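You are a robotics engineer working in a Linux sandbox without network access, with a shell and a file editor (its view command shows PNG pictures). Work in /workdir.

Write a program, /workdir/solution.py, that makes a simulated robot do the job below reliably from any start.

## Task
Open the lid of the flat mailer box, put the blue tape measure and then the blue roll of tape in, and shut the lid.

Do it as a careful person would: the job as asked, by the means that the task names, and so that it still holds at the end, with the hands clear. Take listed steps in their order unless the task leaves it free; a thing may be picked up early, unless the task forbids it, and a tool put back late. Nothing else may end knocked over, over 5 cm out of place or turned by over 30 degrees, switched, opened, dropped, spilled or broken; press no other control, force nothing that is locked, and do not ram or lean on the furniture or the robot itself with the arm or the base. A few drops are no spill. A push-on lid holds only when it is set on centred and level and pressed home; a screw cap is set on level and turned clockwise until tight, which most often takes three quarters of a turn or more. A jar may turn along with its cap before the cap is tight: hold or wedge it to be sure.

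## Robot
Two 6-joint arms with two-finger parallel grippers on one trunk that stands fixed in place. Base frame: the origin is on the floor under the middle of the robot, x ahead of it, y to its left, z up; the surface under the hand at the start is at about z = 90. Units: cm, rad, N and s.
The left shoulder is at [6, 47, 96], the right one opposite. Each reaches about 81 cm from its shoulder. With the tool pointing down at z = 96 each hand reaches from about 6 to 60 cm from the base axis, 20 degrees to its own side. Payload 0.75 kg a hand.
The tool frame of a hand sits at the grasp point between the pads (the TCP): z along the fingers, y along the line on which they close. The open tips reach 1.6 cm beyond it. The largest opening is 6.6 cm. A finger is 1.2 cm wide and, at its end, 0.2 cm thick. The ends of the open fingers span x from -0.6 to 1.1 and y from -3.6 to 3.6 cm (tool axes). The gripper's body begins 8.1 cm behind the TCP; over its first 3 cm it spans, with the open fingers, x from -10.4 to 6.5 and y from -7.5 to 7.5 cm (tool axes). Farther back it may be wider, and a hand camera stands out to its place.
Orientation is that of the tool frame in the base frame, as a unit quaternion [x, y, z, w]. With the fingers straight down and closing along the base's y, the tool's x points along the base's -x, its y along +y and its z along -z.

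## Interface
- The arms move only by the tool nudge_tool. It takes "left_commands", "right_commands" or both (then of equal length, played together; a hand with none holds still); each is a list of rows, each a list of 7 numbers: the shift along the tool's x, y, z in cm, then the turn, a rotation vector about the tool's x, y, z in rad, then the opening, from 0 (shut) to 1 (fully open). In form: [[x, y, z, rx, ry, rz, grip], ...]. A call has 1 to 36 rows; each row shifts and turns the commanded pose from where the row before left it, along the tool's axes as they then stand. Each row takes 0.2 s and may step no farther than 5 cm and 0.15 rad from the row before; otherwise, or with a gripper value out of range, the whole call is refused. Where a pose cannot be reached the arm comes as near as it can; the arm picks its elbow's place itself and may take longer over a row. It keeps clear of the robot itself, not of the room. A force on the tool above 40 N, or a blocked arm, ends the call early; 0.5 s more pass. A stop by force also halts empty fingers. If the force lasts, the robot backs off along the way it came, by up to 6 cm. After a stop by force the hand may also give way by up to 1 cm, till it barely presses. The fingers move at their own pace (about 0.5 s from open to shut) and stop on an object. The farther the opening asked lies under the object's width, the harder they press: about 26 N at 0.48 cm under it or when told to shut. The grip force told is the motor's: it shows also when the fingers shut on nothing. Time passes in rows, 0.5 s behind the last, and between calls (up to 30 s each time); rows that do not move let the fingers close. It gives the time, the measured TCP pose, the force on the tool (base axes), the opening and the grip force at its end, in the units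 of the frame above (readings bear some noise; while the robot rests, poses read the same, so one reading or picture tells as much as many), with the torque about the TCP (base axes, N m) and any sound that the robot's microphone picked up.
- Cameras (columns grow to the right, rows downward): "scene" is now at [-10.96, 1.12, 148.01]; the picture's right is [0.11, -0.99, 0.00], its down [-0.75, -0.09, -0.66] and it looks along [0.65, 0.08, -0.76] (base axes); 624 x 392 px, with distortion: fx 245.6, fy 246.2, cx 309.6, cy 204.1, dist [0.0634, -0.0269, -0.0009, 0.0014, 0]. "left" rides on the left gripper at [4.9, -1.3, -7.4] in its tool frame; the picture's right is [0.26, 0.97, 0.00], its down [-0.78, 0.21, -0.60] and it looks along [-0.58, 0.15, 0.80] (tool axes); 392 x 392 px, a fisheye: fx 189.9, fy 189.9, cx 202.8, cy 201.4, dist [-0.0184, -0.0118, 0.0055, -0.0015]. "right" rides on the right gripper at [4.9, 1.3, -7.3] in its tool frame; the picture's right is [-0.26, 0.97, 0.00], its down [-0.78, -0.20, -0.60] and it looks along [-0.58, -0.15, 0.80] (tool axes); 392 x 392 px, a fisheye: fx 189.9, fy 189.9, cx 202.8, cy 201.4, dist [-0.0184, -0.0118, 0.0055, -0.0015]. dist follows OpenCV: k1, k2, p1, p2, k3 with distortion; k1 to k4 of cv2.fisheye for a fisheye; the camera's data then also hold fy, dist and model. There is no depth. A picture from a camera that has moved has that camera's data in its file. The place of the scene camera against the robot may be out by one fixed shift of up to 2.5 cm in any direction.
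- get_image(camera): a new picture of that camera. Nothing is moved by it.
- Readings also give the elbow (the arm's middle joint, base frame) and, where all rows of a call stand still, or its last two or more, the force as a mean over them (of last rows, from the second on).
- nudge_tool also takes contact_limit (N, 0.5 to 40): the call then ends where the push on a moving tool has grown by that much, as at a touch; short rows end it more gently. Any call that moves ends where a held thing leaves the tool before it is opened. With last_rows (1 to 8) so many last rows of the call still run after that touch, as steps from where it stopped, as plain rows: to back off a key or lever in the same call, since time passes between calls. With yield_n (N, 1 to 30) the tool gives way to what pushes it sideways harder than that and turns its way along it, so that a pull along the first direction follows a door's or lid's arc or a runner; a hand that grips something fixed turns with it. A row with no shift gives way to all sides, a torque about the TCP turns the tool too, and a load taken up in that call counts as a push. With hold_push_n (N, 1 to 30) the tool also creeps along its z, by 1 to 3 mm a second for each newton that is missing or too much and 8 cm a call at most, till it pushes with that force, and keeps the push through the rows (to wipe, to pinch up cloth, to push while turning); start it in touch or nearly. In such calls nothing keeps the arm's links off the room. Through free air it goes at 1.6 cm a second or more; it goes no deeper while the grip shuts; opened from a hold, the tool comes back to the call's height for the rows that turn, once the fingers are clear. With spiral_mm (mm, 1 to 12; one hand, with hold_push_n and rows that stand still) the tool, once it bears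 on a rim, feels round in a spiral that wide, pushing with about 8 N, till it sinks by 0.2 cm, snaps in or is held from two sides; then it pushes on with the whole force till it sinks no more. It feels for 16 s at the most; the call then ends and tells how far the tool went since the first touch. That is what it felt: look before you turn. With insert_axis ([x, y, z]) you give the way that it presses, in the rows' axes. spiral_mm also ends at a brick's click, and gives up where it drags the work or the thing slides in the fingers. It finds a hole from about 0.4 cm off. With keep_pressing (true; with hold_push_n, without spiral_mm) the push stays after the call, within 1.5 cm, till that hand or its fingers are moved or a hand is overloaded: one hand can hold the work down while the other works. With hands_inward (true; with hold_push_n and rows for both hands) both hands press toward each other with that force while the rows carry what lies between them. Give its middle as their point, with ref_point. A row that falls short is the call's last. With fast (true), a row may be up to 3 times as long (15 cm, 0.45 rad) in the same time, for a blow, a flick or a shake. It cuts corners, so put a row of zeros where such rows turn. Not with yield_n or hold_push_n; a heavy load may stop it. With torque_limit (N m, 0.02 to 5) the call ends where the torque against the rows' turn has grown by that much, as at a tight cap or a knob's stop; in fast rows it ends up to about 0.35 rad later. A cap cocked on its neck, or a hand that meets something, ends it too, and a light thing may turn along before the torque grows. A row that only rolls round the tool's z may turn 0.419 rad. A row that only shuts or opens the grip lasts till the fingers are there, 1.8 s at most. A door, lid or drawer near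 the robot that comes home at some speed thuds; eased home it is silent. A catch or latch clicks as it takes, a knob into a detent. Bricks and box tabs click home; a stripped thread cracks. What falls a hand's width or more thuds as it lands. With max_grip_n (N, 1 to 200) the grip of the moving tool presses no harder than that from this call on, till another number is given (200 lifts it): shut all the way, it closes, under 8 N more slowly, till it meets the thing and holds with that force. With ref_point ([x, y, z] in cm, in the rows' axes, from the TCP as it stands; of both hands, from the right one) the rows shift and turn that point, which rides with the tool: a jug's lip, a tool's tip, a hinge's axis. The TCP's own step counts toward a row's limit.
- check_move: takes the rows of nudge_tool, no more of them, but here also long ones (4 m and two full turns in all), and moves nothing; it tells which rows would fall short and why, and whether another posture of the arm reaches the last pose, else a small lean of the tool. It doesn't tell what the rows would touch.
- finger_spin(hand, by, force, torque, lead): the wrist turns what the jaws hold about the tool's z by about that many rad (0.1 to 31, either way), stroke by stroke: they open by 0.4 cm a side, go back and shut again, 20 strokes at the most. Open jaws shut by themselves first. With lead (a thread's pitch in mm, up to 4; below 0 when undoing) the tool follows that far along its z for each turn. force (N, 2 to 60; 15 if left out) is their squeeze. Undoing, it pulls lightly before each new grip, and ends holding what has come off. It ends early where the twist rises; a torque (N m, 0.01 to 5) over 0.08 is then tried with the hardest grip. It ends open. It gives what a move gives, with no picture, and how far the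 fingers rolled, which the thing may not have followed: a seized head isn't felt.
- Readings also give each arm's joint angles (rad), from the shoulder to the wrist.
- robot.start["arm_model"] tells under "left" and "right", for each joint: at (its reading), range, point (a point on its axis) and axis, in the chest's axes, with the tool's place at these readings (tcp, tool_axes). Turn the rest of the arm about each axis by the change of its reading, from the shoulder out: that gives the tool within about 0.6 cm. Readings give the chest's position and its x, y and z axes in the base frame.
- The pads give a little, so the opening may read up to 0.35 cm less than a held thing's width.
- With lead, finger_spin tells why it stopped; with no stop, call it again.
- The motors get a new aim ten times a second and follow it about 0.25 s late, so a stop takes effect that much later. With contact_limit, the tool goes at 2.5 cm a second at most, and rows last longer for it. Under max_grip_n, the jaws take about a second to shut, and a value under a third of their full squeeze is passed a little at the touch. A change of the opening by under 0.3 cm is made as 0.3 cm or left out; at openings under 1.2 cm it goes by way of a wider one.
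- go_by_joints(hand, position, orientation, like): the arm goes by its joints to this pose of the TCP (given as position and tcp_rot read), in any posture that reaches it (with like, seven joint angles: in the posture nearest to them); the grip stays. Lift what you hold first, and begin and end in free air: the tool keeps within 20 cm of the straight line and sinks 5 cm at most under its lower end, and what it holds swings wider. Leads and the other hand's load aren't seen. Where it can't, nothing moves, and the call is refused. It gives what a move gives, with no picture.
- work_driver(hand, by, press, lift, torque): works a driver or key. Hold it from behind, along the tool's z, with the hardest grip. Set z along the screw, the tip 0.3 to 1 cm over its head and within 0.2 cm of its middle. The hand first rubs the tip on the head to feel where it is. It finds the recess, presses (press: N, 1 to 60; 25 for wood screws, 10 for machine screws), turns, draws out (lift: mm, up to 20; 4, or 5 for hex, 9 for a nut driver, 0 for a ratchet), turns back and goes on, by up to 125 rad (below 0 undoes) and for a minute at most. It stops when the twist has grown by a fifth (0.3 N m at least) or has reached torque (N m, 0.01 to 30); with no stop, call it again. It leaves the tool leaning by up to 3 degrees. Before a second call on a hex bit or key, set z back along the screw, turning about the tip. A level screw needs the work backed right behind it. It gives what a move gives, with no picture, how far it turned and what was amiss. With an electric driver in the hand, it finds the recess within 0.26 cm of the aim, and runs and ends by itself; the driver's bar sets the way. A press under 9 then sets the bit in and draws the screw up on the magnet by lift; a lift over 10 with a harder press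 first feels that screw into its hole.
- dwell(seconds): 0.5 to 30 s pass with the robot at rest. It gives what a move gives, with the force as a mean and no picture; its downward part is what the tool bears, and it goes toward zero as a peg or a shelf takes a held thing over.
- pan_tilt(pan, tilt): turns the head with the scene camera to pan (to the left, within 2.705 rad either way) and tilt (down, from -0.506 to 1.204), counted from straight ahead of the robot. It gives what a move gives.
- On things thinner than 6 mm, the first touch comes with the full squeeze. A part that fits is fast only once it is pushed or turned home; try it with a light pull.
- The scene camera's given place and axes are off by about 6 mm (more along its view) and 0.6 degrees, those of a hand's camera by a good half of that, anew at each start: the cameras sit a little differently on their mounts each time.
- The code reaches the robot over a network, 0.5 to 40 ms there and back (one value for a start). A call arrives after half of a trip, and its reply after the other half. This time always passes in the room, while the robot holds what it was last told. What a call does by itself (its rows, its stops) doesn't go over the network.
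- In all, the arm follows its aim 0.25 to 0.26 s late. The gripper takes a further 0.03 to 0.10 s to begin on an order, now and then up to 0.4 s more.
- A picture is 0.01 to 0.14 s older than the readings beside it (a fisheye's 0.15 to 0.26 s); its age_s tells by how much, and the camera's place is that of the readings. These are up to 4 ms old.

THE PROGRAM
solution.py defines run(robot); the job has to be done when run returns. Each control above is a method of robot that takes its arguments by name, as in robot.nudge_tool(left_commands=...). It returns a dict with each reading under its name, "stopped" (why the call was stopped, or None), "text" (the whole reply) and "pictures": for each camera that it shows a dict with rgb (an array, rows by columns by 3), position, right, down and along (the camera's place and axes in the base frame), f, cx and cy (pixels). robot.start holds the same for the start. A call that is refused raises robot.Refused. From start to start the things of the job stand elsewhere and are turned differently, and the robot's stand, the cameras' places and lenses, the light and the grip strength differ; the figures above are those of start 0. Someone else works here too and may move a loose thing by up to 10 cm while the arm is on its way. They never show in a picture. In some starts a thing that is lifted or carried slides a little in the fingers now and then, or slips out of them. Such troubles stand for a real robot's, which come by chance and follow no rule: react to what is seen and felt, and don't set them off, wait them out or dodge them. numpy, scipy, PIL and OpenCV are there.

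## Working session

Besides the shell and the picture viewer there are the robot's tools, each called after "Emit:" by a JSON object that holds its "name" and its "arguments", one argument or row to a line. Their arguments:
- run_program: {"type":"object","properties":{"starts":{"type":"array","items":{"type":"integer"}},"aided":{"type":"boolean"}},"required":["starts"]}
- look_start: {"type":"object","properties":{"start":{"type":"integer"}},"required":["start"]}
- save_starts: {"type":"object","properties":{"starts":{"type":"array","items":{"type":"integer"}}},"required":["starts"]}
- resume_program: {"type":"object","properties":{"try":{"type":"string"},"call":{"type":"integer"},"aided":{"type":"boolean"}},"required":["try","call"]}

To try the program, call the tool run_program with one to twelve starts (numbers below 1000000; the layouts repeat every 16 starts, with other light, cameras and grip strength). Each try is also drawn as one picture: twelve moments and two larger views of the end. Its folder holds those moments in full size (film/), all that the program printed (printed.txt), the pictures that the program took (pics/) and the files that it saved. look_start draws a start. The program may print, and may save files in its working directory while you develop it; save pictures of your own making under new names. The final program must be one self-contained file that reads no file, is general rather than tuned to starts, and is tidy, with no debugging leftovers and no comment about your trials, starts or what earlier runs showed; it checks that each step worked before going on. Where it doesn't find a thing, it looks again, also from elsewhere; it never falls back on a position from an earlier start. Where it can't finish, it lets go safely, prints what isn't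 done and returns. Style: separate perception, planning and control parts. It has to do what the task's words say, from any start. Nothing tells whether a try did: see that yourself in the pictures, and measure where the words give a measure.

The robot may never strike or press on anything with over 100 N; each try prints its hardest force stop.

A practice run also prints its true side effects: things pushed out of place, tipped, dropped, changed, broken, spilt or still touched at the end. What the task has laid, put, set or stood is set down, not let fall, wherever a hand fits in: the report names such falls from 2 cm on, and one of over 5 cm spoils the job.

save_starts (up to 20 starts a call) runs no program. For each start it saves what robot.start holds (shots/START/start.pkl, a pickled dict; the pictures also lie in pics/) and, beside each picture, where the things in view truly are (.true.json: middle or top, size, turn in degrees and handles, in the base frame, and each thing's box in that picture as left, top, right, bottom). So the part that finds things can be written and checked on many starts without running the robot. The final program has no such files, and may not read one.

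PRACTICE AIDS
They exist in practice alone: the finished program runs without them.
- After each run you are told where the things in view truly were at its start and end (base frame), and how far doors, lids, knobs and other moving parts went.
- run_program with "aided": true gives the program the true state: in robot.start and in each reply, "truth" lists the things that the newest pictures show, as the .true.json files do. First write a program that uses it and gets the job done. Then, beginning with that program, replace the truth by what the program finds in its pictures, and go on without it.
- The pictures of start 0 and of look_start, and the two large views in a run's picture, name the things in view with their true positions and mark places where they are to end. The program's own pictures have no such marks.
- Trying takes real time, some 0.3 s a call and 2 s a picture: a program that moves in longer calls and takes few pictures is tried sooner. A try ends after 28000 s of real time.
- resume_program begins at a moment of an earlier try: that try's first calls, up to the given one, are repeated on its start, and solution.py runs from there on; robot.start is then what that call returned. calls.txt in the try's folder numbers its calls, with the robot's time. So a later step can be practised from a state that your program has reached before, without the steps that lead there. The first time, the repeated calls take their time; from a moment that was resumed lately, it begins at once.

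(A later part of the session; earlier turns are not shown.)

Emit:
{"name": "run_program", "arguments": {
  "starts": [304,305,306,307,308,309,310,311]
}}

```text
start 304: the program ran to its end; ended at 201 s after 94 calls; force stops 0; side effects: none; picture: runs/027_start304/film.png
truly, at the start (base frame, cm): white-lined mailer box lid middle [40.6, -5.4, 99.0], turned to -0.0 degrees (shut 0.0, open 150.0); tape measure middle [39.1, 37.8, 93.3], turned -23.0 degrees; white-lined mailer box middle [40.6, -5.4, 94.4], turned -92.0 degrees; insulating tape roll middle [34.7, 22.1, 90.9], turned -128.0 degrees; staple gun lever middle [59.8, 35.6, 103.2], turned to -0.0 degrees (shut 0.0, open 22.0); white-lined mailer box end flap middle [51.5, -29.0, 94.6], turned to 43.0 degrees (shut 0.0, open 120.0); tape gun middle [47.6, -69.9, 93.3], turned -86.0 degrees; cable reel fourth socket flap middle [61.8, 64.4, 106.4], turned to 0.0 degrees (shut 0.0, open 95.0); tape gun tape roll middle [54.8, -63.8, 92.8], turned to 0.1 degrees (shut 0.0, open 360.0); staple gun middle [59.5, 33.6, 96.1], turned -99.0 degrees; cable reel first socket flap middle [65.4, 60.3, 109.6], turned to 0.0 degrees (shut 0.0, open 95.0); cable reel third socket flap middle [63.8, 62.0, 100.9], turned to -0.0 degrees (shut 0.0, open 95.0); cable reel second socket flap middle [67.5, 58.0, 104.1], turned to -0.0 degrees (shut 0.0, open 95.0); tape gun pressure roller middle [52.0, -75.3, 93.6], turned to -0.0 degrees (shut 0.0, open 360.0); staple gun magazine slider middle [57.9, 23.4, 91.6], slid to 0.0 (shut 0.0, open 9.0); tape gun middle [68.8, -48.6, 93.3], turned -112.0 degrees
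truly, at the end (base frame, cm): white-lined mailer box lid middle [40.4, -5.4, 99.0], turned to -0.0 degrees (shut 0.0, open 150.0); tape measure middle [42.2, -0.1, 93.7], turned -54.0 degrees; white-lined mailer box middle [40.4, -5.4, 94.4], turned -92.0 degrees; insulating tape roll middle [37.1, 5.9, 91.3], turned -105.0 degrees; staple gun lever middle [59.8, 35.6, 103.2], turned to -0.0 degrees (shut 0.0, open 22.0); white-lined mailer box end flap middle [51.0, -29.2, 94.6], turned to 43.0 degrees (shut 0.0, open 120.0); tape gun middle [47.6, -69.9, 93.3], turned -86.0 degrees; cable reel fourth socket flap middle [61.8, 64.4, 106.4], turned to 0.0 degrees (shut 0.0, open 95.0); staple gun middle [59.5, 33.6, 96.1], turned -99.0 degrees; tape gun tape roll middle [54.8, -63.8, 92.8], turned to 0.1 degrees (shut 0.0, open 360.0); cable reel first socket flap middle [65.4, 60.3, 109.6], turned to 0.0 degrees (shut 0.0, open 95.0); cable reel third socket flap middle [63.8, 62.0, 100.9], turned to -0.0 degrees (shut 0.0, open 95.0); cable reel second socket flap middle [67.5, 58.0, 104.1], turned to -0.0 degrees (shut 0.0, open 95.0); tape gun pressure roller middle [52.0, -75.3, 93.6], turned to -0.0 degrees (shut 0.0, open 360.0); staple gun magazine slider middle [57.9, 23.4, 91.6], slid to 0.0 (shut 0.0, open 9.0); tape gun middle [68.8, -48.6, 93.3], turned -112.0 degrees
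truly, parts that move: white-lined mailer box lid turns from 0 (shut) to 150 (open) degrees: -0 at the start, -0 to 101.4 on the way, -0 at the end; staple gun lever turns from 0 (shut) to 22 (open) degrees: -0 at the start, -0 to -0 on the way, -0 at the end; white-lined mailer box end flap turns from 0 (shut) to 120 (open) degrees: 43 at the start, 43 to 43 on the way, 43 at the end; cable reel fourth socket flap turns from 0 (shut) to 95 (open) degrees: 0 at the start, 0 to 0 on the way, 0 at the end; tape gun tape roll turns from 0 (shut) to 360 (open) degrees: 0.1 at the start, 0.1 to 0.1 on the way, 0.1 at the end; cable reel first socket flap turns from 0 (shut) to 95 (open) degrees: 0 at the start, 0 to 0 on the way, 0 at the end; cable reel third socket flap turns from 0 (shut) to 95 (open) degrees: -0 at the start, -0 to -0 on the way, -0 at the end; cable reel second socket flap turns from 0 (shut) to 95 (open) degrees: -0 at the start, -0 to -0 on the way, -0 at the end
Done: both things are in the box, and its lid is shut.

start 305: the program ran to its end; ended at 256 s after 114 calls; force stops 0; side effects: none; picture: runs/027_start305/film.png
truly, at the start (base frame, cm): white-lined mailer box lid middle [42.8, -4.5, 99.0], turned to -0.0 degrees (shut 0.0, open 150.0); tape measure middle [33.9, 31.7, 93.3], turned 115.0 degrees; white-lined mailer box middle [42.8, -4.5, 94.4], turned 87.0 degrees; insulating tape roll middle [43.9, 31.7, 90.9], turned -40.0 degrees; staple gun lever middle [54.8, 35.6, 103.2], turned to -0.0 degrees (shut 0.0, open 22.0); cable reel fourth socket flap middle [56.8, 64.4, 106.4], turned to 0.0 degrees (shut 0.0, open 95.0); cable reel first socket flap middle [60.4, 60.3, 109.6], turned to 0.0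 degrees (shut 0.0, open 95.0); tape gun middle [42.6, -69.9, 93.3], turned -86.0 degrees; staple gun middle [54.5, 33.6, 96.1], turned -99.0 degrees; tape gun tape roll middle [49.8, -63.8, 92.8], turned to 0.1 degrees (shut 0.0, open 360.0); white-lined mailer box end flap middle [32.4, 19.4, 94.6], turned to 43.0 degrees (shut 0.0, open 120.0); cable reel third socket flap middle [58.8, 62.0, 100.9], turned to -0.0 degrees (shut 0.0, open 95.0); cable reel second socket flap middle [62.5, 58.0, 104.1], turned to -0.0 degrees (shut 0.0, open 95.0); tape gun pressure roller middle [47.0, -75.3, 93.6], turned to -0.0 degrees (shut 0.0, open 360.0); tape gun middle [63.8, -48.6, 93.3], turned -112.0 degrees; staple gun magazine slider middle [52.9, 23.4, 91.6], slid to 0.0 (shut 0.0, open 9.0)
truly, at the end (base frame, cm): white-lined mailer box lid middle [44.0, -4.8, 99.0], turned to -0.0 degrees (shut 0.0, open 150.0); tape measure middle [39.2, -3.6, 93.7], turned 108.0 degrees; white-lined mailer box middle [44.0, -4.8, 94.4], turned 84.0 degrees; insulating tape roll middle [43.1, 4.4, 91.3], turned -83.0 degrees; staple gun lever middle [54.8, 35.6, 103.2], turned to -0.0 degrees (shut 0.0, open 22.0); marker cap middle [42.8, -86.0, 91.0], turned -84.0 degrees; sachet middle [42.8, -94.5, 90.8]; cable reel fourth socket flap middle [56.8, 64.4, 106.4], turned to 0.0 degrees (shut 0.0, open 95.0); cable reel first socket flap middle [60.4, 60.3, 109.6], turned to 0.0 degrees (shut 0.0, open 95.0); staple gun middle [54.5, 33.6, 96.1], turned -99.0 degrees; tape gun middle [42.6, -69.9, 93.3], turned -86.0 degrees; white-lined mailer box end flap middle [35.0, 19.5, 94.6], turned to 43.0 degrees (shut 0.0, open 120.0); cable reel third socket flap middle [58.8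, 62.0, 100.9], turned to -0.0 degrees (shut 0.0, open 95.0); tape gun pressure roller middle [47.0, -75.3, 93.6], turned to -0.0 degrees (shut 0.0, open 360.0); sachet middle [36.4, -111.4, 90.8]; cable reel second socket flap middle [62.5, 58.0, 104.1], turned to -0.0 degrees (shut 0.0, open 95.0)
truly, parts that move: white-lined mailer box lid turns from 0 (shut) to 150 (open) degrees: -0 at the start, -0 to 150 on the way, -0 at the end; staple gun lever turns from 0 (shut) to 22 (open) degrees: -0 at the start, -0 to -0 on the way, -0 at the end; cable reel fourth socket flap turns from 0 (shut) to 95 (open) degrees: 0 at the start, 0 to 0 on the way, 0 at the end; cable reel first socket flap turns from 0 (shut) to 95 (open) degrees: 0 at the start, 0 to 0 on the way, 0 at the end; tape gun tape roll turns from 0 (shut) to 360 (open) degrees: 0.1 at the start, 0.1 to 0.1 on the way, 0.1 at the end; white-lined mailer box end flap turns from 0 (shut) to 120 (open) degrees: 43 at the start, 43 to 43 on the way, 43 at the end; cable reel third socket flap turns from 0 (shut) to 95 (open) degrees: -0 at the start, -0 to -0 on the way, -0 at the end; cable reel second socket flap turns from 0 (shut) to 95 (open) degrees: -0 at the start, -0 to -0 on the way, -0 at the end
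Done: both things are in the box, and its lid is shut.

start 306: the program ran to its end; ended at 270 s after 120 calls; force stops 0; side effects: none; picture: runs/027_start306/film.png
truly, at the start (base frame, cm): white-lined mailer box lid middle [41.1, -12.3, 99.0], turned to -0.0 degrees (shut 0.0, open 150.0); tape measure middle [45.4, 20.0, 93.3], turned -146.0 degrees; white-lined mailer box middle [41.1, -12.3, 94.4], turned 85.0 degrees; insulating tape roll middle [32.8, 19.5, 90.9], turned -123.0 degrees; cable reel fourth socket flap middle [61.8, 59.4, 106.4], turned to 0.0 degrees (shut 0.0, open 95.0); staple gun lever middle [59.8, 30.6, 103.2], turned to -0.0 degrees (shut 0.0, open 22.0); cable reel first socket flap middle [65.4, 55.3, 109.6], turned to 0.0 degrees (shut 0.0, open 95.0); cable reel third socket flap middle [63.8, 57.0, 100.9], turned to -0.0 degrees (shut 0.0, open 95.0); tape gun middle [47.6, -74.9, 93.3], turned -86.0 degrees; cable reel second socket flap middle [67.5, 53.0, 104.1], turned to -0.0 degrees (shut 0.0, open 95.0); staple gun middle [59.5, 28.6, 96.1], turned -99.0 degrees; tape gun tape roll middle [54.8, -68.8, 92.8], turned to 0.1 degrees (shut 0.0, open 360.0); white-lined mailer box end flap middle [31.5, 11.9, 94.6], turned to 43.0 degrees (shut 0.0, open 120.0); order box long front flap middle [65.4, -25.0, 104.6], turned to 108.0 degrees (shut 0.0, open 190.0); cable reel drum middle [70.4, 61.3, 105.2], turned to 0.0 degrees (shut 0.0, open 360.0); tape gun middle [68.8, -53.6, 93.3], turned -112.0 degrees
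truly, at the end (base frame, cm): white-lined mailer box lid middle [42.3, -13.1, 99.0], turned to -0.0 degrees (shut 0.0, open 150.0); tape measure middle [38.4, -6.0, 93.7], turned -77.0 degrees; white-lined mailer box middle [42.3, -13.1, 94.4], turned 82.0 degrees; insulating tape roll middle [46.2, -1.2, 91.3], turned -122.0 degrees; cable reel fourth socket flap middle [61.8, 59.4, 106.4], turned to 0.0 degrees (shut 0.0, open 95.0); marker cap middle [47.8, -91.0, 91.0], turned -84.0 degrees; tape gun middle [47.6, -74.9, 93.3], turned -86.0 degrees; staple gun lever middle [59.8, 30.6, 103.2], turned to -0.0 degrees (shut 0.0, open 22.0); cable reel first socket flap middle [65.4, 55.3, 109.6], turned to 0.0 degrees (shut 0.0, open 95.0); cable reel third socket flap middle [63.8, 57.0, 100.9], turned to -0.0 degrees (shut 0.0, open 95.0); tape gun pressure roller middle [52.0, -80.3, 93.6], turned to -0.0 degrees (shut 0.0, open 360.0); cable reel second socket flap middle [67.5, 53.0, 104.1], turned to -0.0 degrees (shut 0.0, open 95.0); staple gun middle [59.5, 28.6, 96.1], turned -99.0 degrees; marker pen middle [53.2, -90.4, 90.8], turned -84.0 degrees; white-lined mailer box end flap middle [34.2, 11.6, 94.6], turned to 43.0 degrees (shut 0.0, open 120.0); sachet middle [41.4, -116.4, 90.8]
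truly, parts that move: white-lined mailer box lid turns from 0 (shut) to 150 (open) degrees: -0 at the start, -0 to 150 on the way, -0 at the end; cable reel fourth socket flap turns from 0 (shut) to 95 (open) degrees: 0 at the start, 0 to 0 on the way, 0 at the end; staple gun lever turns from 0 (shut) to 22 (open) degrees: -0 at the start, -0 to -0 on the way, -0 at the end; cable reel first socket flap turns from 0 (shut) to 95 (open) degrees: 0 at the start, 0 to 0 on the way, 0 at the end; cable reel third socket flap turns from 0 (shut) to 95 (open) degrees: -0 at the start, -0 to -0 on the way, -0 at the end; cable reel second socket flap turns from 0 (shut) to 95 (open) degrees: -0 at the start, -0 to -0 on the way, -0 at the end; tape gun tape roll turns from 0 (shut) to 360 (open) degrees: 0.1 at the start, 0.1 to 0.1 on the way, 0.1 at the end; white-lined mailer box end flap turns from 0 (shut) to 120 (open) degrees: 43 at the start, 43 to 43 on the way, 43 at the end
Done: both things are in the box, and its lid is shut.

start 307: the program ran to its end; ended at 220 s after 102 calls; force stops 0; side effects: none; picture: runs/027_start307/film.png
truly, at the start (base frame, cm): white-lined mailer box lid middle [38.9, -14.7, 99.0], turned to -0.0 degrees (shut 0.0, open 150.0); tape measure middle [46.0, 38.2, 93.3], turned -10.0 degrees; white-lined mailer box middle [38.9, -14.7, 94.4], turned -93.0 degrees; insulating tape roll middle [32.0, 34.9, 90.9], turned 153.0 degrees; white-lined mailer box end flap middle [49.1, -38.6, 94.6], turned to 43.0 degrees (shut 0.0, open 120.0); staple gun lever middle [54.8, 35.6, 103.2], turned to -0.0 degrees (shut 0.0, open 22.0); cable reel fourth socket flap middle [56.8, 64.4, 106.4], turned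 to 0.0 degrees (shut 0.0, open 95.0); tape gun middle [42.6, -69.9, 93.3], turned -86.0 degrees; cable reel first socket flap middle [60.4, 60.3, 109.6], turned to 0.0 degrees (shut 0.0, open 95.0); staple gun middle [54.5, 33.6, 96.1], turned -99.0 degrees; tape gun tape roll middle [49.8, -63.8, 92.8], turned to 0.1 degrees (shut 0.0, open 360.0); cable reel third socket flap middle [58.8, 62.0, 100.9], turned to -0.0 degrees (shut 0.0, open 95.0); cable reel second socket flap middle [62.5, 58.0, 104.1], turned to -0.0 degrees (shut 0.0, open 95.0); tape gun pressure roller middle [47.0, -75.3, 93.6], turned to -0.0 degrees (shut 0.0, open 360.0); tape gun middle [63.8, -48.6, 93.3], turned -112.0 degrees; staple gun magazine slider middle [52.9, 23.4, 91.6], slid to 0.0 (shut 0.0, open 9.0)
truly, at the end (base frame, cm): white-lined mailer box lid middle [39.0, -14.7, 99.0], turned to -0.0 degrees (shut 0.0, open 150.0); tape measure middle [45.3, -4.0, 93.7], turned -36.0 degrees; white-lined mailer box middle [39.0, -14.7, 94.4], turned -93.0 degrees; insulating tape roll middle [35.5, -3.6, 91.3], turned 131.0 degrees; staple gun lever middle [54.8, 35.6, 103.2], turned to -0.0 degrees (shut 0.0, open 22.0); white-lined mailer box end flap middle [49.3, -38.6, 94.6], turned to 43.0 degrees (shut 0.0, open 120.0); cable reel fourth socket flap middle [56.8, 64.4, 106.4], turned to 0.0 degrees (shut 0.0, open 95.0); cable reel first socket flap middle [60.4, 60.3, 109.6], turned to 0.0 degrees (shut 0.0, open 95.0); staple gun middle [54.5, 33.6, 96.1], turned -99.0 degrees; tape gun middle [42.6, -69.9, 93.3], turned -86.0 degrees; tape gun tape roll middle [49.8, -63.8, 92.8], turned to 0.1 degrees (shut 0.0, open 360.0); cable reel third socket flap middle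 [58.8, 62.0, 100.9], turned to -0.0 degrees (shut 0.0, open 95.0); cable reel second socket flap middle [62.5, 58.0, 104.1], turned to -0.0 degrees (shut 0.0, open 95.0); tape gun pressure roller middle [47.0, -75.3, 93.6], turned to -0.0 degrees (shut 0.0, open 360.0); tape gun middle [63.8, -48.6, 93.3], turned -112.0 degrees; staple gun magazine slider middle [52.9, 23.4, 91.6], slid to 0.0 (shut 0.0, open 9.0)
truly, parts that move: white-lined mailer box lid turns from 0 (shut) to 150 (open) degrees: -0 at the start, -0 to 99.3 on the way, -0 at the end; white-lined mailer box end flap turns from 0 (shut) to 120 (open) degrees: 43 at the start, 43 to 43 on the way, 43 at the end; staple gun lever turns from 0 (shut) to 22 (open) degrees: -0 at the start, -0 to -0 on the way, -0 at the end; cable reel fourth socket flap turns from 0 (shut) to 95 (open) degrees: 0 at the start, 0 to 0 on the way, 0 at the end; cable reel first socket flap turns from 0 (shut) to 95 (open) degrees: 0 at the start, 0 to 0 on the way, 0 at the end; tape gun tape roll turns from 0 (shut) to 360 (open) degrees: 0.1 at the start, 0.1 to 0.1 on the way, 0.1 at the end; cable reel third socket flap turns from 0 (shut) to 95 (open) degrees: -0 at the start, -0 to -0 on the way, -0 at the end; cable reel second socket flap turns from 0 (shut) to 95 (open) degrees: -0 at the start, -0 to -0 on the way, -0 at the end
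Done: both things are in the box, and its lid is shut.

start 308: the program ran to its end; ended at 561 s after 213 calls; force stops 0; side effects: none; picture: runs/027_start308/film.png
truly, at the start (base frame, cm): white-lined mailer box lid middle [39.0, -13.3, 99.0], turned to -0.0 degrees (shut 0.0, open 150.0); tape measure middle [29.8, 31.4, 93.3], turned -51.0 degrees; white-lined mailer box middle [39.0, -13.3, 94.4], turned -90.0 degrees; insulating tape roll middle [37.4, 18.8, 90.9], turned 80.0 degrees; cable reel fourth socket flap middle [56.8, 59.4, 106.4], turned to 0.0 degrees (shut 0.0, open 95.0); white-lined mailer box end flap middle [50.6, -36.5, 94.6], turned to 43.0 degrees (shut 0.0, open 120.0); cable reel first socket flap middle [60.4, 55.3, 109.6], turned to 0.0 degrees (shut 0.0, open 95.0); staple gun lever middle [54.8, 30.6, 103.2], turned to -0.0 degrees (shut 0.0, open 22.0); cable reel third socket flap middle [58.8, 57.0, 100.9], turned to -0.0 degrees (shut 0.0, open 95.0); cable reel second socket flap middle [62.5, 53.0, 104.1], turned to -0.0 degrees (shut 0.0, open 95.0); staple gun middle [54.5, 28.6, 96.1], turned -99.0 degrees; tape gun middle [42.6, -74.9, 93.3], turned -86.0 degrees; tape gun tape roll middle [49.8, -68.8, 92.8], turned to 0.1 degrees (shut 0.0, open 360.0); order box long front flap middle [60.4, -25.0, 104.6], turned to 108.0 degrees (shut 0.0, open 190.0); cable reel drum middle [65.4, 61.3, 105.2], turned to 0.0 degrees (shut 0.0, open 360.0); tape gun middle [63.8, -53.6, 93.3], turned -112.0 degrees
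truly, at the end (base frame, cm): white-lined mailer box lid middle [39.2, -13.3, 99.0], turned to -0.0 degrees (shut 0.0, open 150.0); tape measure middle [32.6, 20.1, 91.6], turned -131.0 degrees; white-lined mailer box middle [39.2, -13.3, 94.4], turned -90.0 degrees; insulating tape roll middle [38.7, 18.0, 90.9], turned 76.0 degrees; cable reel fourth socket flap middle [56.8, 59.4, 106.4], turned to 0.0 degrees (shut 0.0, open 95.0); white-lined mailer box end flap middle [50.9, -36.5, 94.6], turned to 43.0 degrees (shut 0.0, open 120.0); cable reel first socket flap middle [60.4, 55.3, 109.6], turned to 0.0 degrees (shut 0.0, open 95.0); staple gun lever middle [54.8, 30.6, 103.2], turned to -0.0 degrees (shut 0.0, open 22.0); cable reel third socket flap middle [58.8, 57.0, 100.9], turned to -0.0 degrees (shut 0.0, open 95.0); cable reel second socket flap middle [62.5, 53.0, 104.1], turned to -0.0 degrees (shut 0.0, open 95.0); staple gun middle [54.5, 28.6, 96.1], turned -99.0 degrees; tape gun middle [42.6, -74.9, 93.3], turned -86.0 degrees; tape gun tape roll middle [49.8, -68.8, 92.8], turned to 0.1 degrees (shut 0.0, open 360.0); order box long front flap middle [60.4, -25.0, 104.6], turned to 108.0 degrees (shut 0.0, open 190.0); cable reel drum middle [65.4, 61.3, 105.2], turned to 0.0 degrees (shut 0.0, open 360.0); tape gun middle [63.8, -53.6, 93.3], turned -112.0 degrees
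truly, parts that move: white-lined mailer box lid turns from 0 (shut) to 150 (open) degrees: -0 at the start, -0 to 98.8 on the way, -0 at the end; cable reel fourth socket flap turns from 0 (shut) to 95 (open) degrees: 0 at the start, 0 to 0 on the way, 0 at the end; white-lined mailer box end flap turns from 0 (shut) to 120 (open) degrees: 43 at the start, 43 to 43 on the way, 43 at the end; cable reel first socket flap turns from 0 (shut) to 95 (open) degrees: 0 at the start, 0 to 0 on the way, 0 at the end; staple gun lever turns from 0 (shut) to 22 (open) degrees: -0 at the start, -0 to -0 on the way, -0 at the end; cable reel third socket flap turns from 0 (shut) to 95 (open) degrees: -0 at the start, -0 to -0 on the way, -0 at the end; cable reel second socket flap turns from 0 (shut) to 95 (open) degrees: -0 at the start, -0 to -0 on the way, -0 at the end; tape gun tape roll turns from 0 (shut) to 360 (open) degrees: 0.1 at the start, 0.1 to 0.1 on the way, 0.1 at the end
Trying the tape measure again: the left hand was stopped: stopped in row 7 (left hand): the held thing left the tool; the commanded pose is now the measured one.
Trying the tape measure again: the tape measure is not where it was.
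Trying the tape measure again: the fingers closed to 0.1 cm.
Trying the tape measure again: the tape measure does not stay where it is.
Trying the tape measure again: the fingers closed to 0.0 cm.
Trying the tape measure again: the left hand was stopped: stopped in row 6 (left hand): the held thing left the tool; the commanded pose is now the measured one.
Trying the tape measure again: the fingers closed to 1.6 cm.
Trying the tape measure again: the fingers closed to 0.0 cm.
Stopped, as the tape measure could not be put in. Not done: put the tape measure in, put the roll of tape in, shut the lid.

start 309: the program ran to its end; ended at 249 s after 106 calls; force stops 0; side effects: none; picture: runs/027_start309/film.png
truly, at the start (base frame, cm): white-lined mailer box lid middle [43.7, -9.6, 99.0], turned to -0.0 degrees (shut 0.0, open 150.0); tape measure middle [42.6, 19.8, 93.3], turned 93.0 degrees; white-lined mailer box middle [43.7, -9.6, 94.4], turned 97.0 degrees; insulating tape roll middle [50.4, 23.1, 90.9], turned -23.0 degrees; staple gun lever middle [59.8, 35.6, 103.2], turned to -0.0 degrees (shut 0.0, open 22.0); tape gun middle [47.6, -69.9, 93.3], turned -86.0 degrees; cable reel fourth socket flap middle [61.8, 64.4, 106.4], turned to 0.0 degrees (shut 0.0, open 95.0); tape gun tape roll middle [54.8, -63.8, 92.8], turned to 0.1 degrees (shut 0.0, open 360.0); staple gun middle [59.5, 33.6, 96.1], turned -99.0 degrees; cable reel first socket flap middle [65.4, 60.3, 109.6], turned to 0.0 degrees (shut 0.0, open 95.0); cable reel third socket flap middle [63.8, 62.0, 100.9], turned to -0.0 degrees (shut 0.0, open 95.0); cable reel second socket flap middle [67.5, 58.0, 104.1], turned to -0.0 degrees (shut 0.0, open 95.0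); white-lined mailer box end flap middle [29.3, 12.1, 94.6], turned to 43.0 degrees (shut 0.0, open 120.0); tape gun pressure roller middle [52.0, -75.3, 93.6], turned to -0.0 degrees (shut 0.0, open 360.0); staple gun magazine slider middle [57.9, 23.4, 91.6], slid to 0.0 (shut 0.0, open 9.0); tape gun middle [68.8, -48.6, 93.3], turned -112.0 degrees
truly, at the end (base frame, cm): white-lined mailer box lid middle [46.4, -10.1, 99.0], turned to -0.0 degrees (shut 0.0, open 150.0); tape measure middle [40.4, -0.2, 93.7], turned -62.0 degrees; white-lined mailer box middle [46.4, -10.1, 94.4], turned 91.0 degrees; insulating tape roll middle [49.7, 2.7, 91.3], turned -67.0 degrees; staple gun lever middle [59.8, 35.6, 103.2], turned to -0.0 degrees (shut 0.0, open 22.0); marker cap middle [47.8, -86.0, 91.0], turned -84.0 degrees; sachet middle [47.8, -94.5, 90.8]; cable reel fourth socket flap middle [61.8, 64.4, 106.4], turned to 0.0 degrees (shut 0.0, open 95.0); staple gun middle [59.5, 33.6, 96.1], turned -99.0 degrees; cable reel first socket flap middle [65.4, 60.3, 109.6], turned to 0.0 degrees (shut 0.0, open 95.0); tape gun middle [47.6, -69.9, 93.3], turned -86.0 degrees; sachet middle [41.4, -111.4, 90.8]; cable reel third socket flap middle [63.8, 62.0, 100.9], turned to -0.0 degrees (shut 0.0, open 95.0); tape gun pressure roller middle [52.0, -75.3, 93.6], turned to -0.0 degrees (shut 0.0, open 360.0); white-lined mailer box end flap middle [34.5, 13.0, 94.6], turned to 43.0 degrees (shut 0.0, open 120.0); cable reel second socket flap middle [67.5, 58.0, 104.1], turned to -0.0 degrees (shut 0.0, open 95.0)
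truly, parts that move: white-lined mailer box lid turns from 0 (shut) to 150 (open) degrees: -0 at the start, -0 to 150 on the way, -0 at the end; staple gun lever turns from 0 (shut) to 22 (open) degrees: -0 at the start, -0 to -0 on the way, -0 at the end; cable reel fourth socket flap turns from 0 (shut) to 95 (open) degrees: 0 at the start, 0 to 0 on the way, 0 at the end; tape gun tape roll turns from 0 (shut) to 360 (open) degrees: 0.1 at the start, 0.1 to 0.1 on the way, 0.1 at the end; cable reel first socket flap turns from 0 (shut) to 95 (open) degrees: 0 at the start, 0 to 0 on the way, 0 at the end; cable reel third socket flap turns from 0 (shut) to 95 (open) degrees: -0 at the start, -0 to -0 on the way, -0 at the end; cable reel second socket flap turns from 0 (shut) to 95 (open) degrees: -0 at the start, -0 to -0 on the way, -0 at the end; white-lined mailer box end flap turns from 0 (shut) to 120 (open) degrees: 43 at the start, 43 to 43 on the way, 43 at the end
Done: both things are in the box, and its lid is shut.

start 310: the program ran to its end; ended at 213 s after 95 calls; force stops 0; side effects: none; picture: runs/027_start310/film.png
truly, at the start (base frame, cm): white-lined mailer box lid middle [38.0, -4.7, 99.0], turned to -0.0 degrees (shut 0.0, open 150.0); tape measure middle [46.1, 37.3, 93.3], turned 30.0 degrees; white-lined mailer box middle [38.0, -4.7, 94.4], turned -97.0 degrees; insulating tape roll middle [42.2, 23.4, 90.9], turned 95.0 degrees; staple gun lever middle [54.8, 40.6, 103.2], turned to -0.0 degrees (shut 0.0, open 22.0); tape gun middle [42.6, -64.9, 93.3], turned -86.0 degrees; white-lined mailer box end flap middle [46.5, -29.3, 94.6], turned to 43.0 degrees (shut 0.0, open 120.0); tape gun tape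 roll middle [49.8, -58.8, 92.8], turned to 0.1 degrees (shut 0.0, open 360.0); staple gun middle [54.5, 38.6, 96.1], turned -99.0 degrees; cable reel first socket flap middle [60.4, 65.3, 109.6], turned to 0.0 degrees (shut 0.0, open 95.0); cable reel fourth socket flap middle [56.8, 69.4, 106.4], turned to 0.0 degrees (shut 0.0, open 95.0); tape gun pressure roller middle [47.0, -70.3, 93.6], turned to -0.0 degrees (shut 0.0, open 360.0); cable reel second socket flap middle [62.5, 63.0, 104.1], turned to -0.0 degrees (shut 0.0, open 95.0); staple gun magazine slider middle [52.9, 28.4, 91.6], slid to 0.0 (shut 0.0, open 9.0); cable reel third socket flap middle [58.8, 67.0, 100.9], turned to -0.0 degrees (shut 0.0, open 95.0); tape gun middle [63.8, -43.6, 93.3], turned -112.0 degrees
truly, at the end (base frame, cm): white-lined mailer box lid middle [37.9, -4.7, 99.0], turned to -0.0 degrees (shut 0.0, open 150.0); tape measure middle [35.4, -5.4, 93.7], turned -63.0 degrees; white-lined mailer box middle [37.9, -4.7, 94.4], turned -97.0 degrees; insulating tape roll middle [36.1, 5.4, 91.3], turned 100.0 degrees; staple gun lever middle [54.8, 40.6, 103.2], turned to -0.0 degrees (shut 0.0, open 22.0); tape gun middle [42.6, -64.9, 93.3], turned -86.0 degrees; white-lined mailer box end flap middle [46.4, -29.3, 94.6], turned to 43.0 degrees (shut 0.0, open 120.0); staple gun middle [54.5, 38.6, 96.1], turned -99.0 degrees; tape gun tape roll middle [49.8, -58.8, 92.8], turned to 0.1 degrees (shut 0.0, open 360.0); cable reel first socket flap middle [60.4, 65.3, 109.6], turned to 0.0 degrees (shut 0.0, open 95.0); tape gun pressure roller middle [47.0, -70.3, 93.6], turned to -0.0 degrees (shut 0.0, open 360.0); staple gun magazine slider middle [52.9, 28.4, 91.6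], slid to 0.0 (shut 0.0, open 9.0); cable reel second socket flap middle [62.5, 63.0, 104.1], turned to -0.0 degrees (shut 0.0, open 95.0); cable reel third socket flap middle [58.8, 67.0, 100.9], turned to -0.0 degrees (shut 0.0, open 95.0); tape gun middle [63.8, -43.6, 93.3], turned -112.0 degrees; tape gun pressure roller middle [65.3, -50.4, 93.6], turned to -0.0 degrees (shut 0.0, open 360.0)
truly, parts that move: white-lined mailer box lid turns from 0 (shut) to 150 (open) degrees: -0 at the start, -0 to 99.9 on the way, -0 at the end; staple gun lever turns from 0 (shut) to 22 (open) degrees: -0 at the start, -0 to -0 on the way, -0 at the end; white-lined mailer box end flap turns from 0 (shut) to 120 (open) degrees: 43 at the start, 43 to 43 on the way, 43 at the end; tape gun tape roll turns from 0 (shut) to 360 (open) degrees: 0.1 at the start, 0.1 to 0.1 on the way, 0.1 at the end; cable reel first socket flap turns from 0 (shut) to 95 (open) degrees: 0 at the start, 0 to 0 on the way, 0 at the end; cable reel fourth socket flap turns from 0 (shut) to 95 (open) degrees: 0 at the start, 0 to 0 on the way, 0 at the end; tape gun pressure roller turns from 0 (shut) to 360 (open) degrees: -0 at the start, -0 to -0 on the way, -0 at the end; cable reel second socket flap turns from 0 (shut) to 95 (open) degrees: -0 at the start, -0 to -0 on the way, -0 at the end
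Done: both things are in the box, and its lid is shut.

start 311: the program ran to its end; ended at 197 s after 94 calls; force stops 0; side effects: none; picture: runs/027_start311/film.png
truly, at the start (base frame, cm): white-lined mailer box lid middle [39.8, -11.1, 99.0], turned to -0.0 degrees (shut 0.0, open 150.0); tape measure middle [38.6, 37.4, 93.3], turned 111.0 degrees; white-lined mailer box middle [39.8, -11.1, 94.4], turned -90.0 degrees; insulating tape roll middle [46.0, 19.0, 90.9], turned -172.0 degrees; cable reel fourth socket flap middle [56.8, 59.4, 106.4], turned to 0.0 degrees (shut 0.0, open 95.0); cable reel first socket flap middle [60.4, 55.3, 109.6], turned to 0.0 degrees (shut 0.0, open 95.0); staple gun lever middle [54.8, 30.6, 103.2], turned to -0.0 degrees (shut 0.0, open 22.0); white-lined mailer box end flap middle [51.6, -34.3, 94.6], turned to 43.0 degrees (shut 0.0, open 120.0); cable reel third socket flap middle [58.8, 57.0, 100.9], turned to -0.0 degrees (shut 0.0, open 95.0); cable reel second socket flap middle [62.5, 53.0, 104.1], turned to -0.0 degrees (shut 0.0, open 95.0); staple gun middle [54.5, 28.6, 96.1], turned -99.0 degrees; tape gun middle [42.6, -74.9, 93.3], turned -86.0 degrees; tape gun tape roll middle [49.8, -68.8, 92.8], turned to 0.1 degrees (shut 0.0, open 360.0); order box long front flap middle [60.4, -25.0, 104.6], turned to 108.0 degrees (shut 0.0, open 190.0); cable reel drum middle [65.4, 61.3, 105.2], turned to 0.0 degrees (shut 0.0, open 360.0); tape gun middle [63.8, -53.6, 93.3], turned -112.0 degrees
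truly, at the end (base frame, cm): white-lined mailer box lid middle [39.7, -11.5, 99.0], turned to -0.0 degrees (shut 0.0, open 150.0); tape measure middle [43.8, -3.3, 93.7], turned 132.0 degrees; white-lined mailer box middle [39.7, -11.5, 94.4], turned -89.0 degrees; insulating tape roll middle [36.4, -0.2, 91.3], turned -172.0 degrees; cable reel fourth socket flap middle [56.8, 59.4, 106.4], turned to 0.0 degrees (shut 0.0, open 95.0); cable reel first socket flap middle [60.4, 55.3, 109.6], turned to 0.0 degrees (shut 0.0, open 95.0); staple gun lever middle [54.8, 30.6, 103.2], turned to -0.0 degrees (shut 0.0, open 22.0); white-lined mailer box end flap middle [51.7, -34.7, 94.6], turned to 43.0 degrees (shut 0.0, open 120.0); cable reel third socket flap middle [58.8, 57.0, 100.9], turned to -0.0 degrees (shut 0.0, open 95.0); cable reel second socket flap middle [62.5, 53.0, 104.1], turned to -0.0 degrees (shut 0.0, open 95.0); staple gun middle [54.5, 28.6, 96.1], turned -99.0 degrees; tape gun middle [42.6, -74.9, 93.3], turned -86.0 degrees; tape gun tape roll middle [49.8, -68.8, 92.8], turned to 0.1 degrees (shut 0.0, open 360.0); order box long front flap middle [60.4, -25.0, 104.6], turned to 108.0 degrees (shut 0.0, open 190.0); cable reel drum middle [65.4, 61.3, 105.2], turned to 0.0 degrees (shut 0.0, open 360.0); tape gun middle [63.8, -53.6, 93.3], turned -112.0 degrees
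truly, parts that move: white-lined mailer box lid turns from 0 (shut) to 150 (open) degrees: -0 at the start, -0 to 104.5 on the way, -0 at the end; cable reel fourth socket flap turns from 0 (shut) to 95 (open) degrees: 0 at the start, 0 to 0 on the way, 0 at the end; cable reel first socket flap turns from 0 (shut) to 95 (open) degrees: 0 at the start, 0 to 0 on the way, 0 at the end; staple gun lever turns from 0 (shut) to 22 (open) degrees: -0 at the start, -0 to -0 on the way, -0 at the end; white-lined mailer box end flap turns from 0 (shut) to 120 (open) degrees: 43 at the start, 43 to 43 on the way, 43 at the end; cable reel third socket flap turns from 0 (shut) to 95 (open) degrees: -0 at the start, -0 to -0 on the way, -0 at the end; cable reel second socket flap turns from 0 (shut) to 95 (open) degrees: -0 at the start, -0 to -0 on the way, -0 at the end; tape gun tape roll turns from 0 (shut) to 360 (open) degrees: 0.1 at the start, 0.1 to 0.1 on the way, 0.1 at the end
Done: both things are in the box, and its lid is shut.
```

View /workdir/runs/027_start308/film.png

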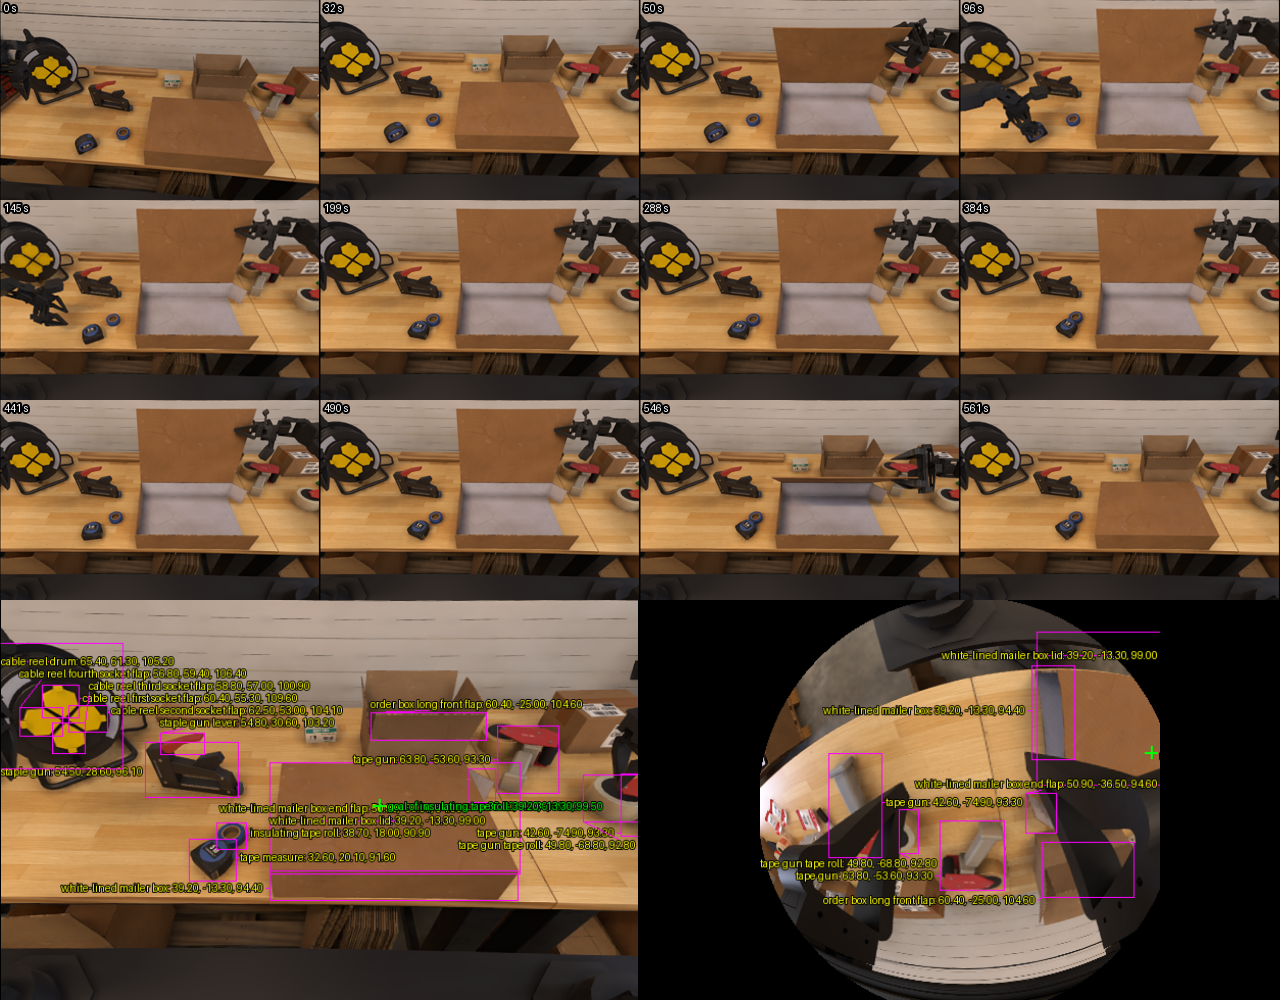

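```bash
cd /workdir/runs/027_start308 && ls . pics | head -150 && cut -c1-200 calls.txt | sed -n 25,215p
```

```text
.:
calls.txt
film
film.png
pics
printed.txt
solution.py

pics:
000_left.json
000_left.png
000_right.json
000_right.png
000_scene.json
000_scene.png
002_scene.json
002_scene.png
003_scene.json
003_scene.png
007_scene.json
007_scene.png
011_scene.json
011_scene.png
012_scene.json
012_scene.png
013_scene.json
013_scene.png
016_scene.json
016_scene.png
021_scene.json
021_scene.png
023_scene.json
023_scene.png
025_scene.json
025_scene.png
027_scene.json
027_scene.png
028_scene.json
028_scene.png
029_scene.json
029_scene.png
030_scene.json
030_scene.png
034_left.json
034_left.png
039_left.json
039_left.png
050_scene.json
050_scene.png
058_scene.json
058_scene.png
059_scene.json
059_scene.png
063_left.json
063_left.png
068_left.json
068_left.png
073_scene.json
073_scene.png
074_scene.json
074_scene.png
078_left.json
078_left.png
083_left.json
083_left.png
095_scene.json
095_scene.png
096_scene.json
096_scene.png
100_left.json
100_left.png
104_left.json
104_left.png
108_left.json
108_left.png
112_left.json
112_left.png
116_left.json
116_left.png
120_left.json
120_left.png
125_scene.json
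125_scene.png
126_scene.json
126_scene.png
129_left.json
129_left.png
133_left.json
133_left.png
137_left.json
137_left.png
141_left.json
141_left.png
144_left.json
144_left.png
149_left.json
149_left.png
162_scene.json
162_scene.png
163_scene.json
163_scene.png
166_left.json
166_left.png
170_left.json
170_left.png
174_left.json
174_left.png
184_scene.json
184_scene.png
189_scene.json
189_scene.png
190_scene.json
190_scene.png
193_left.json
193_left.png
197_left.json
197_left.png
212_scene.json
212_scene.png
213_scene.json
213_scene.png
216_left.json
216_left.png
220_left.json
220_left.png
233_scene.json
233_scene.png
235_scene.json
235_scene.png
237_scene.json
237_scene.png
239_scene.json
239_scene.png
241_scene.json
241_scene.png
25 54.9 s get_image
26 55.7 s get_image
27 68.7 s nudge_tool
28 69.8 s dwell
29 69.8 s get_image
30 80.4 s nudge_tool
31 81.1 s nudge_tool
32 82.2 s dwell
33 82.2 s get_image
34 90.8 s nudge_tool
35 91.5 s nudge_tool
36 92.2 s nudge_tool
37 92.9 s nudge_tool
38 95.6 s nudge_tool
39 96.3 s nudge_tool
40 97.0 s nudge_tool
41 98.8 s nudge_tool
42 98.8 s get_image
43 101.4 s nudge_tool
44 105.4 s nudge_tool
45 106.5 s nudge_tool
46 107.2 s nudge_tool
47 112.5 s nudge_tool
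48 112.5 s get_image
49 113.2 s get_image
50 127.9 s nudge_tool
51 128.9 s dwell
52 129.0 s get_image
53 135.9 s nudge_tool
54 136.6 s nudge_tool
55 137.6 s dwell
56 137.6 s get_image
57 145.3 s nudge_tool
58 147.0 s nudge_tool
59 152.8 s nudge_tool
60 152.8 s get_image
61 153.5 s get_image
62 168.0 s nudge_tool
63 169.0 s dwell
64 169.0 s get_image
65 175.4 s nudge_tool
66 176.1 s nudge_tool
67 177.1 s dwell
68 177.2 s get_image
69 182.2 s nudge_tool
70 184.5 s nudge_tool
71 185.2 s nudge_tool
72 186.3 s nudge_tool
73 187.0 s nudge_tool
74 189.2 s nudge_tool
75 190.3 s nudge_tool
76 192.8 s nudge_tool
77 198.6 s nudge_tool
78 198.6 s get_image
79 199.4 s get_image
80 214.3 s nudge_tool
81 215.3 s dwell
82 215.3 s get_image
83 227.6 s nudge_tool
84 228.7 s dwell
85 228.7 s get_image
86 235.4 s nudge_tool
87 236.1 s nudge_tool
88 237.1 s dwell
89 237.2 s get_image
90 250.5 s nudge_tool
91 251.5 s dwell
92 251.5 s get_image
93 264.4 s nudge_tool
94 265.4 s dwell
95 265.4 s get_image
96 271.1 s nudge_tool
97 271.9 s nudge_tool
98 272.9 s dwell
99 272.9 s get_image
100 279.2 s nudge_tool
101 280.9 s nudge_tool
102 288.1 s nudge_tool
103 288.1 s get_image
104 288.8 s get_image
105 303.0 s nudge_tool
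106 304.0 s dwell
107 304.0 s get_image
108 317.0 s nudge_tool
109 318.0 s dwell
110 318.0 s get_image
111 323.5 s nudge_tool
112 324.2 s nudge_tool
113 325.2 s dwell
114 325.2 s get_image
115 340.4 s nudge_tool
116 341.4 s dwell
117 341.4 s get_image
118 353.4 s nudge_tool
119 354.4 s dwell
120 354.4 s get_image
121 358.8 s nudge_tool
122 359.5 s nudge_tool
123 360.5 s dwell
124 360.5 s get_image
125 364.2 s nudge_tool
126 364.9 s nudge_tool
127 367.2 s nudge_tool
128 368.0 s nudge_tool
129 368.7 s nudge_tool
130 369.8 s nudge_tool
131 370.5 s nudge_tool
132 372.8 s nudge_tool
133 373.9 s nudge_tool
134 376.4 s nudge_tool
135 383.8 s nudge_tool
136 383.8 s get_image
137 384.5 s get_image
138 396.0 s nudge_tool
139 397.0 s dwell
140 397.0 s get_image
141 408.4 s nudge_tool
142 409.4 s dwell
143 409.4 s get_image
144 414.0 s nudge_tool
145 414.7 s nudge_tool
146 415.8 s dwell
147 415.8 s get_image
148 420.0 s nudge_tool
149 422.3 s nudge_tool
150 423.1 s nudge_tool
151 424.2 s nudge_tool
152 424.9 s nudge_tool
153 425.6 s nudge_tool
154 426.3 s nudge_tool
155 427.0 s nudge_tool
156 427.9 s nudge_tool
157 427.9 s get_image
158 431.7 s nudge_tool
159 432.6 s nudge_tool
160 434.7 s nudge_tool
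161 440.9 s nudge_tool
162 441.0 s get_image
163 441.7 s get_image
164 455.3 s nudge_tool
165 456.3 s dwell
166 456.3 s get_image
167 462.4 s nudge_tool
168 463.1 s nudge_tool
169 464.1 s dwell
170 464.2 s get_image
171 469.0 s nudge_tool
172 471.3 s nudge_tool
173 472.8 s nudge_tool
174 473.5 s nudge_tool
175 474.2 s nudge_tool
176 475.3 s nudge_tool
177 476.0 s nudge_tool
178 476.7 s nudge_tool
179 477.4 s nudge_tool
180 479.1 s nudge_tool
181 480.2 s nudge_tool
182 482.7 s nudge_tool
183 488.9 s nudge_tool
184 488.9 s get_image
185 489.6 s get_image
186 505.4 s nudge_tool
187 506.4 s dwell
188 506.4 s get_image
189 513.5 s nudge_tool
190 514.2 s nudge_tool
191 515.2 s dwell
192 515.2 s get_image
193 521.3 s nudge_tool
194 523.6 s nudge_tool
195 524.3 s nudge_tool
196 525.4 s nudge_tool
197 526.1 s nudge_tool
198 528.4 s nudge_tool
199 530.4 s nudge_tool
200 532.9 s nudge_tool
201 533.6 s nudge_tool
202 541.3 s nudge_tool
203 543.4 s nudge_tool
204 543.4 s get_image
205 546.3 s nudge_tool
206 546.3 s get_image
207 549.2 s nudge_tool
208 549.2 s get_image
209 551.9 s nudge_tool
210 552.0 s get_image
211 554.3 s nudge_tool
212 554.3 s get_image
213 561.1 s nudge_tool
```

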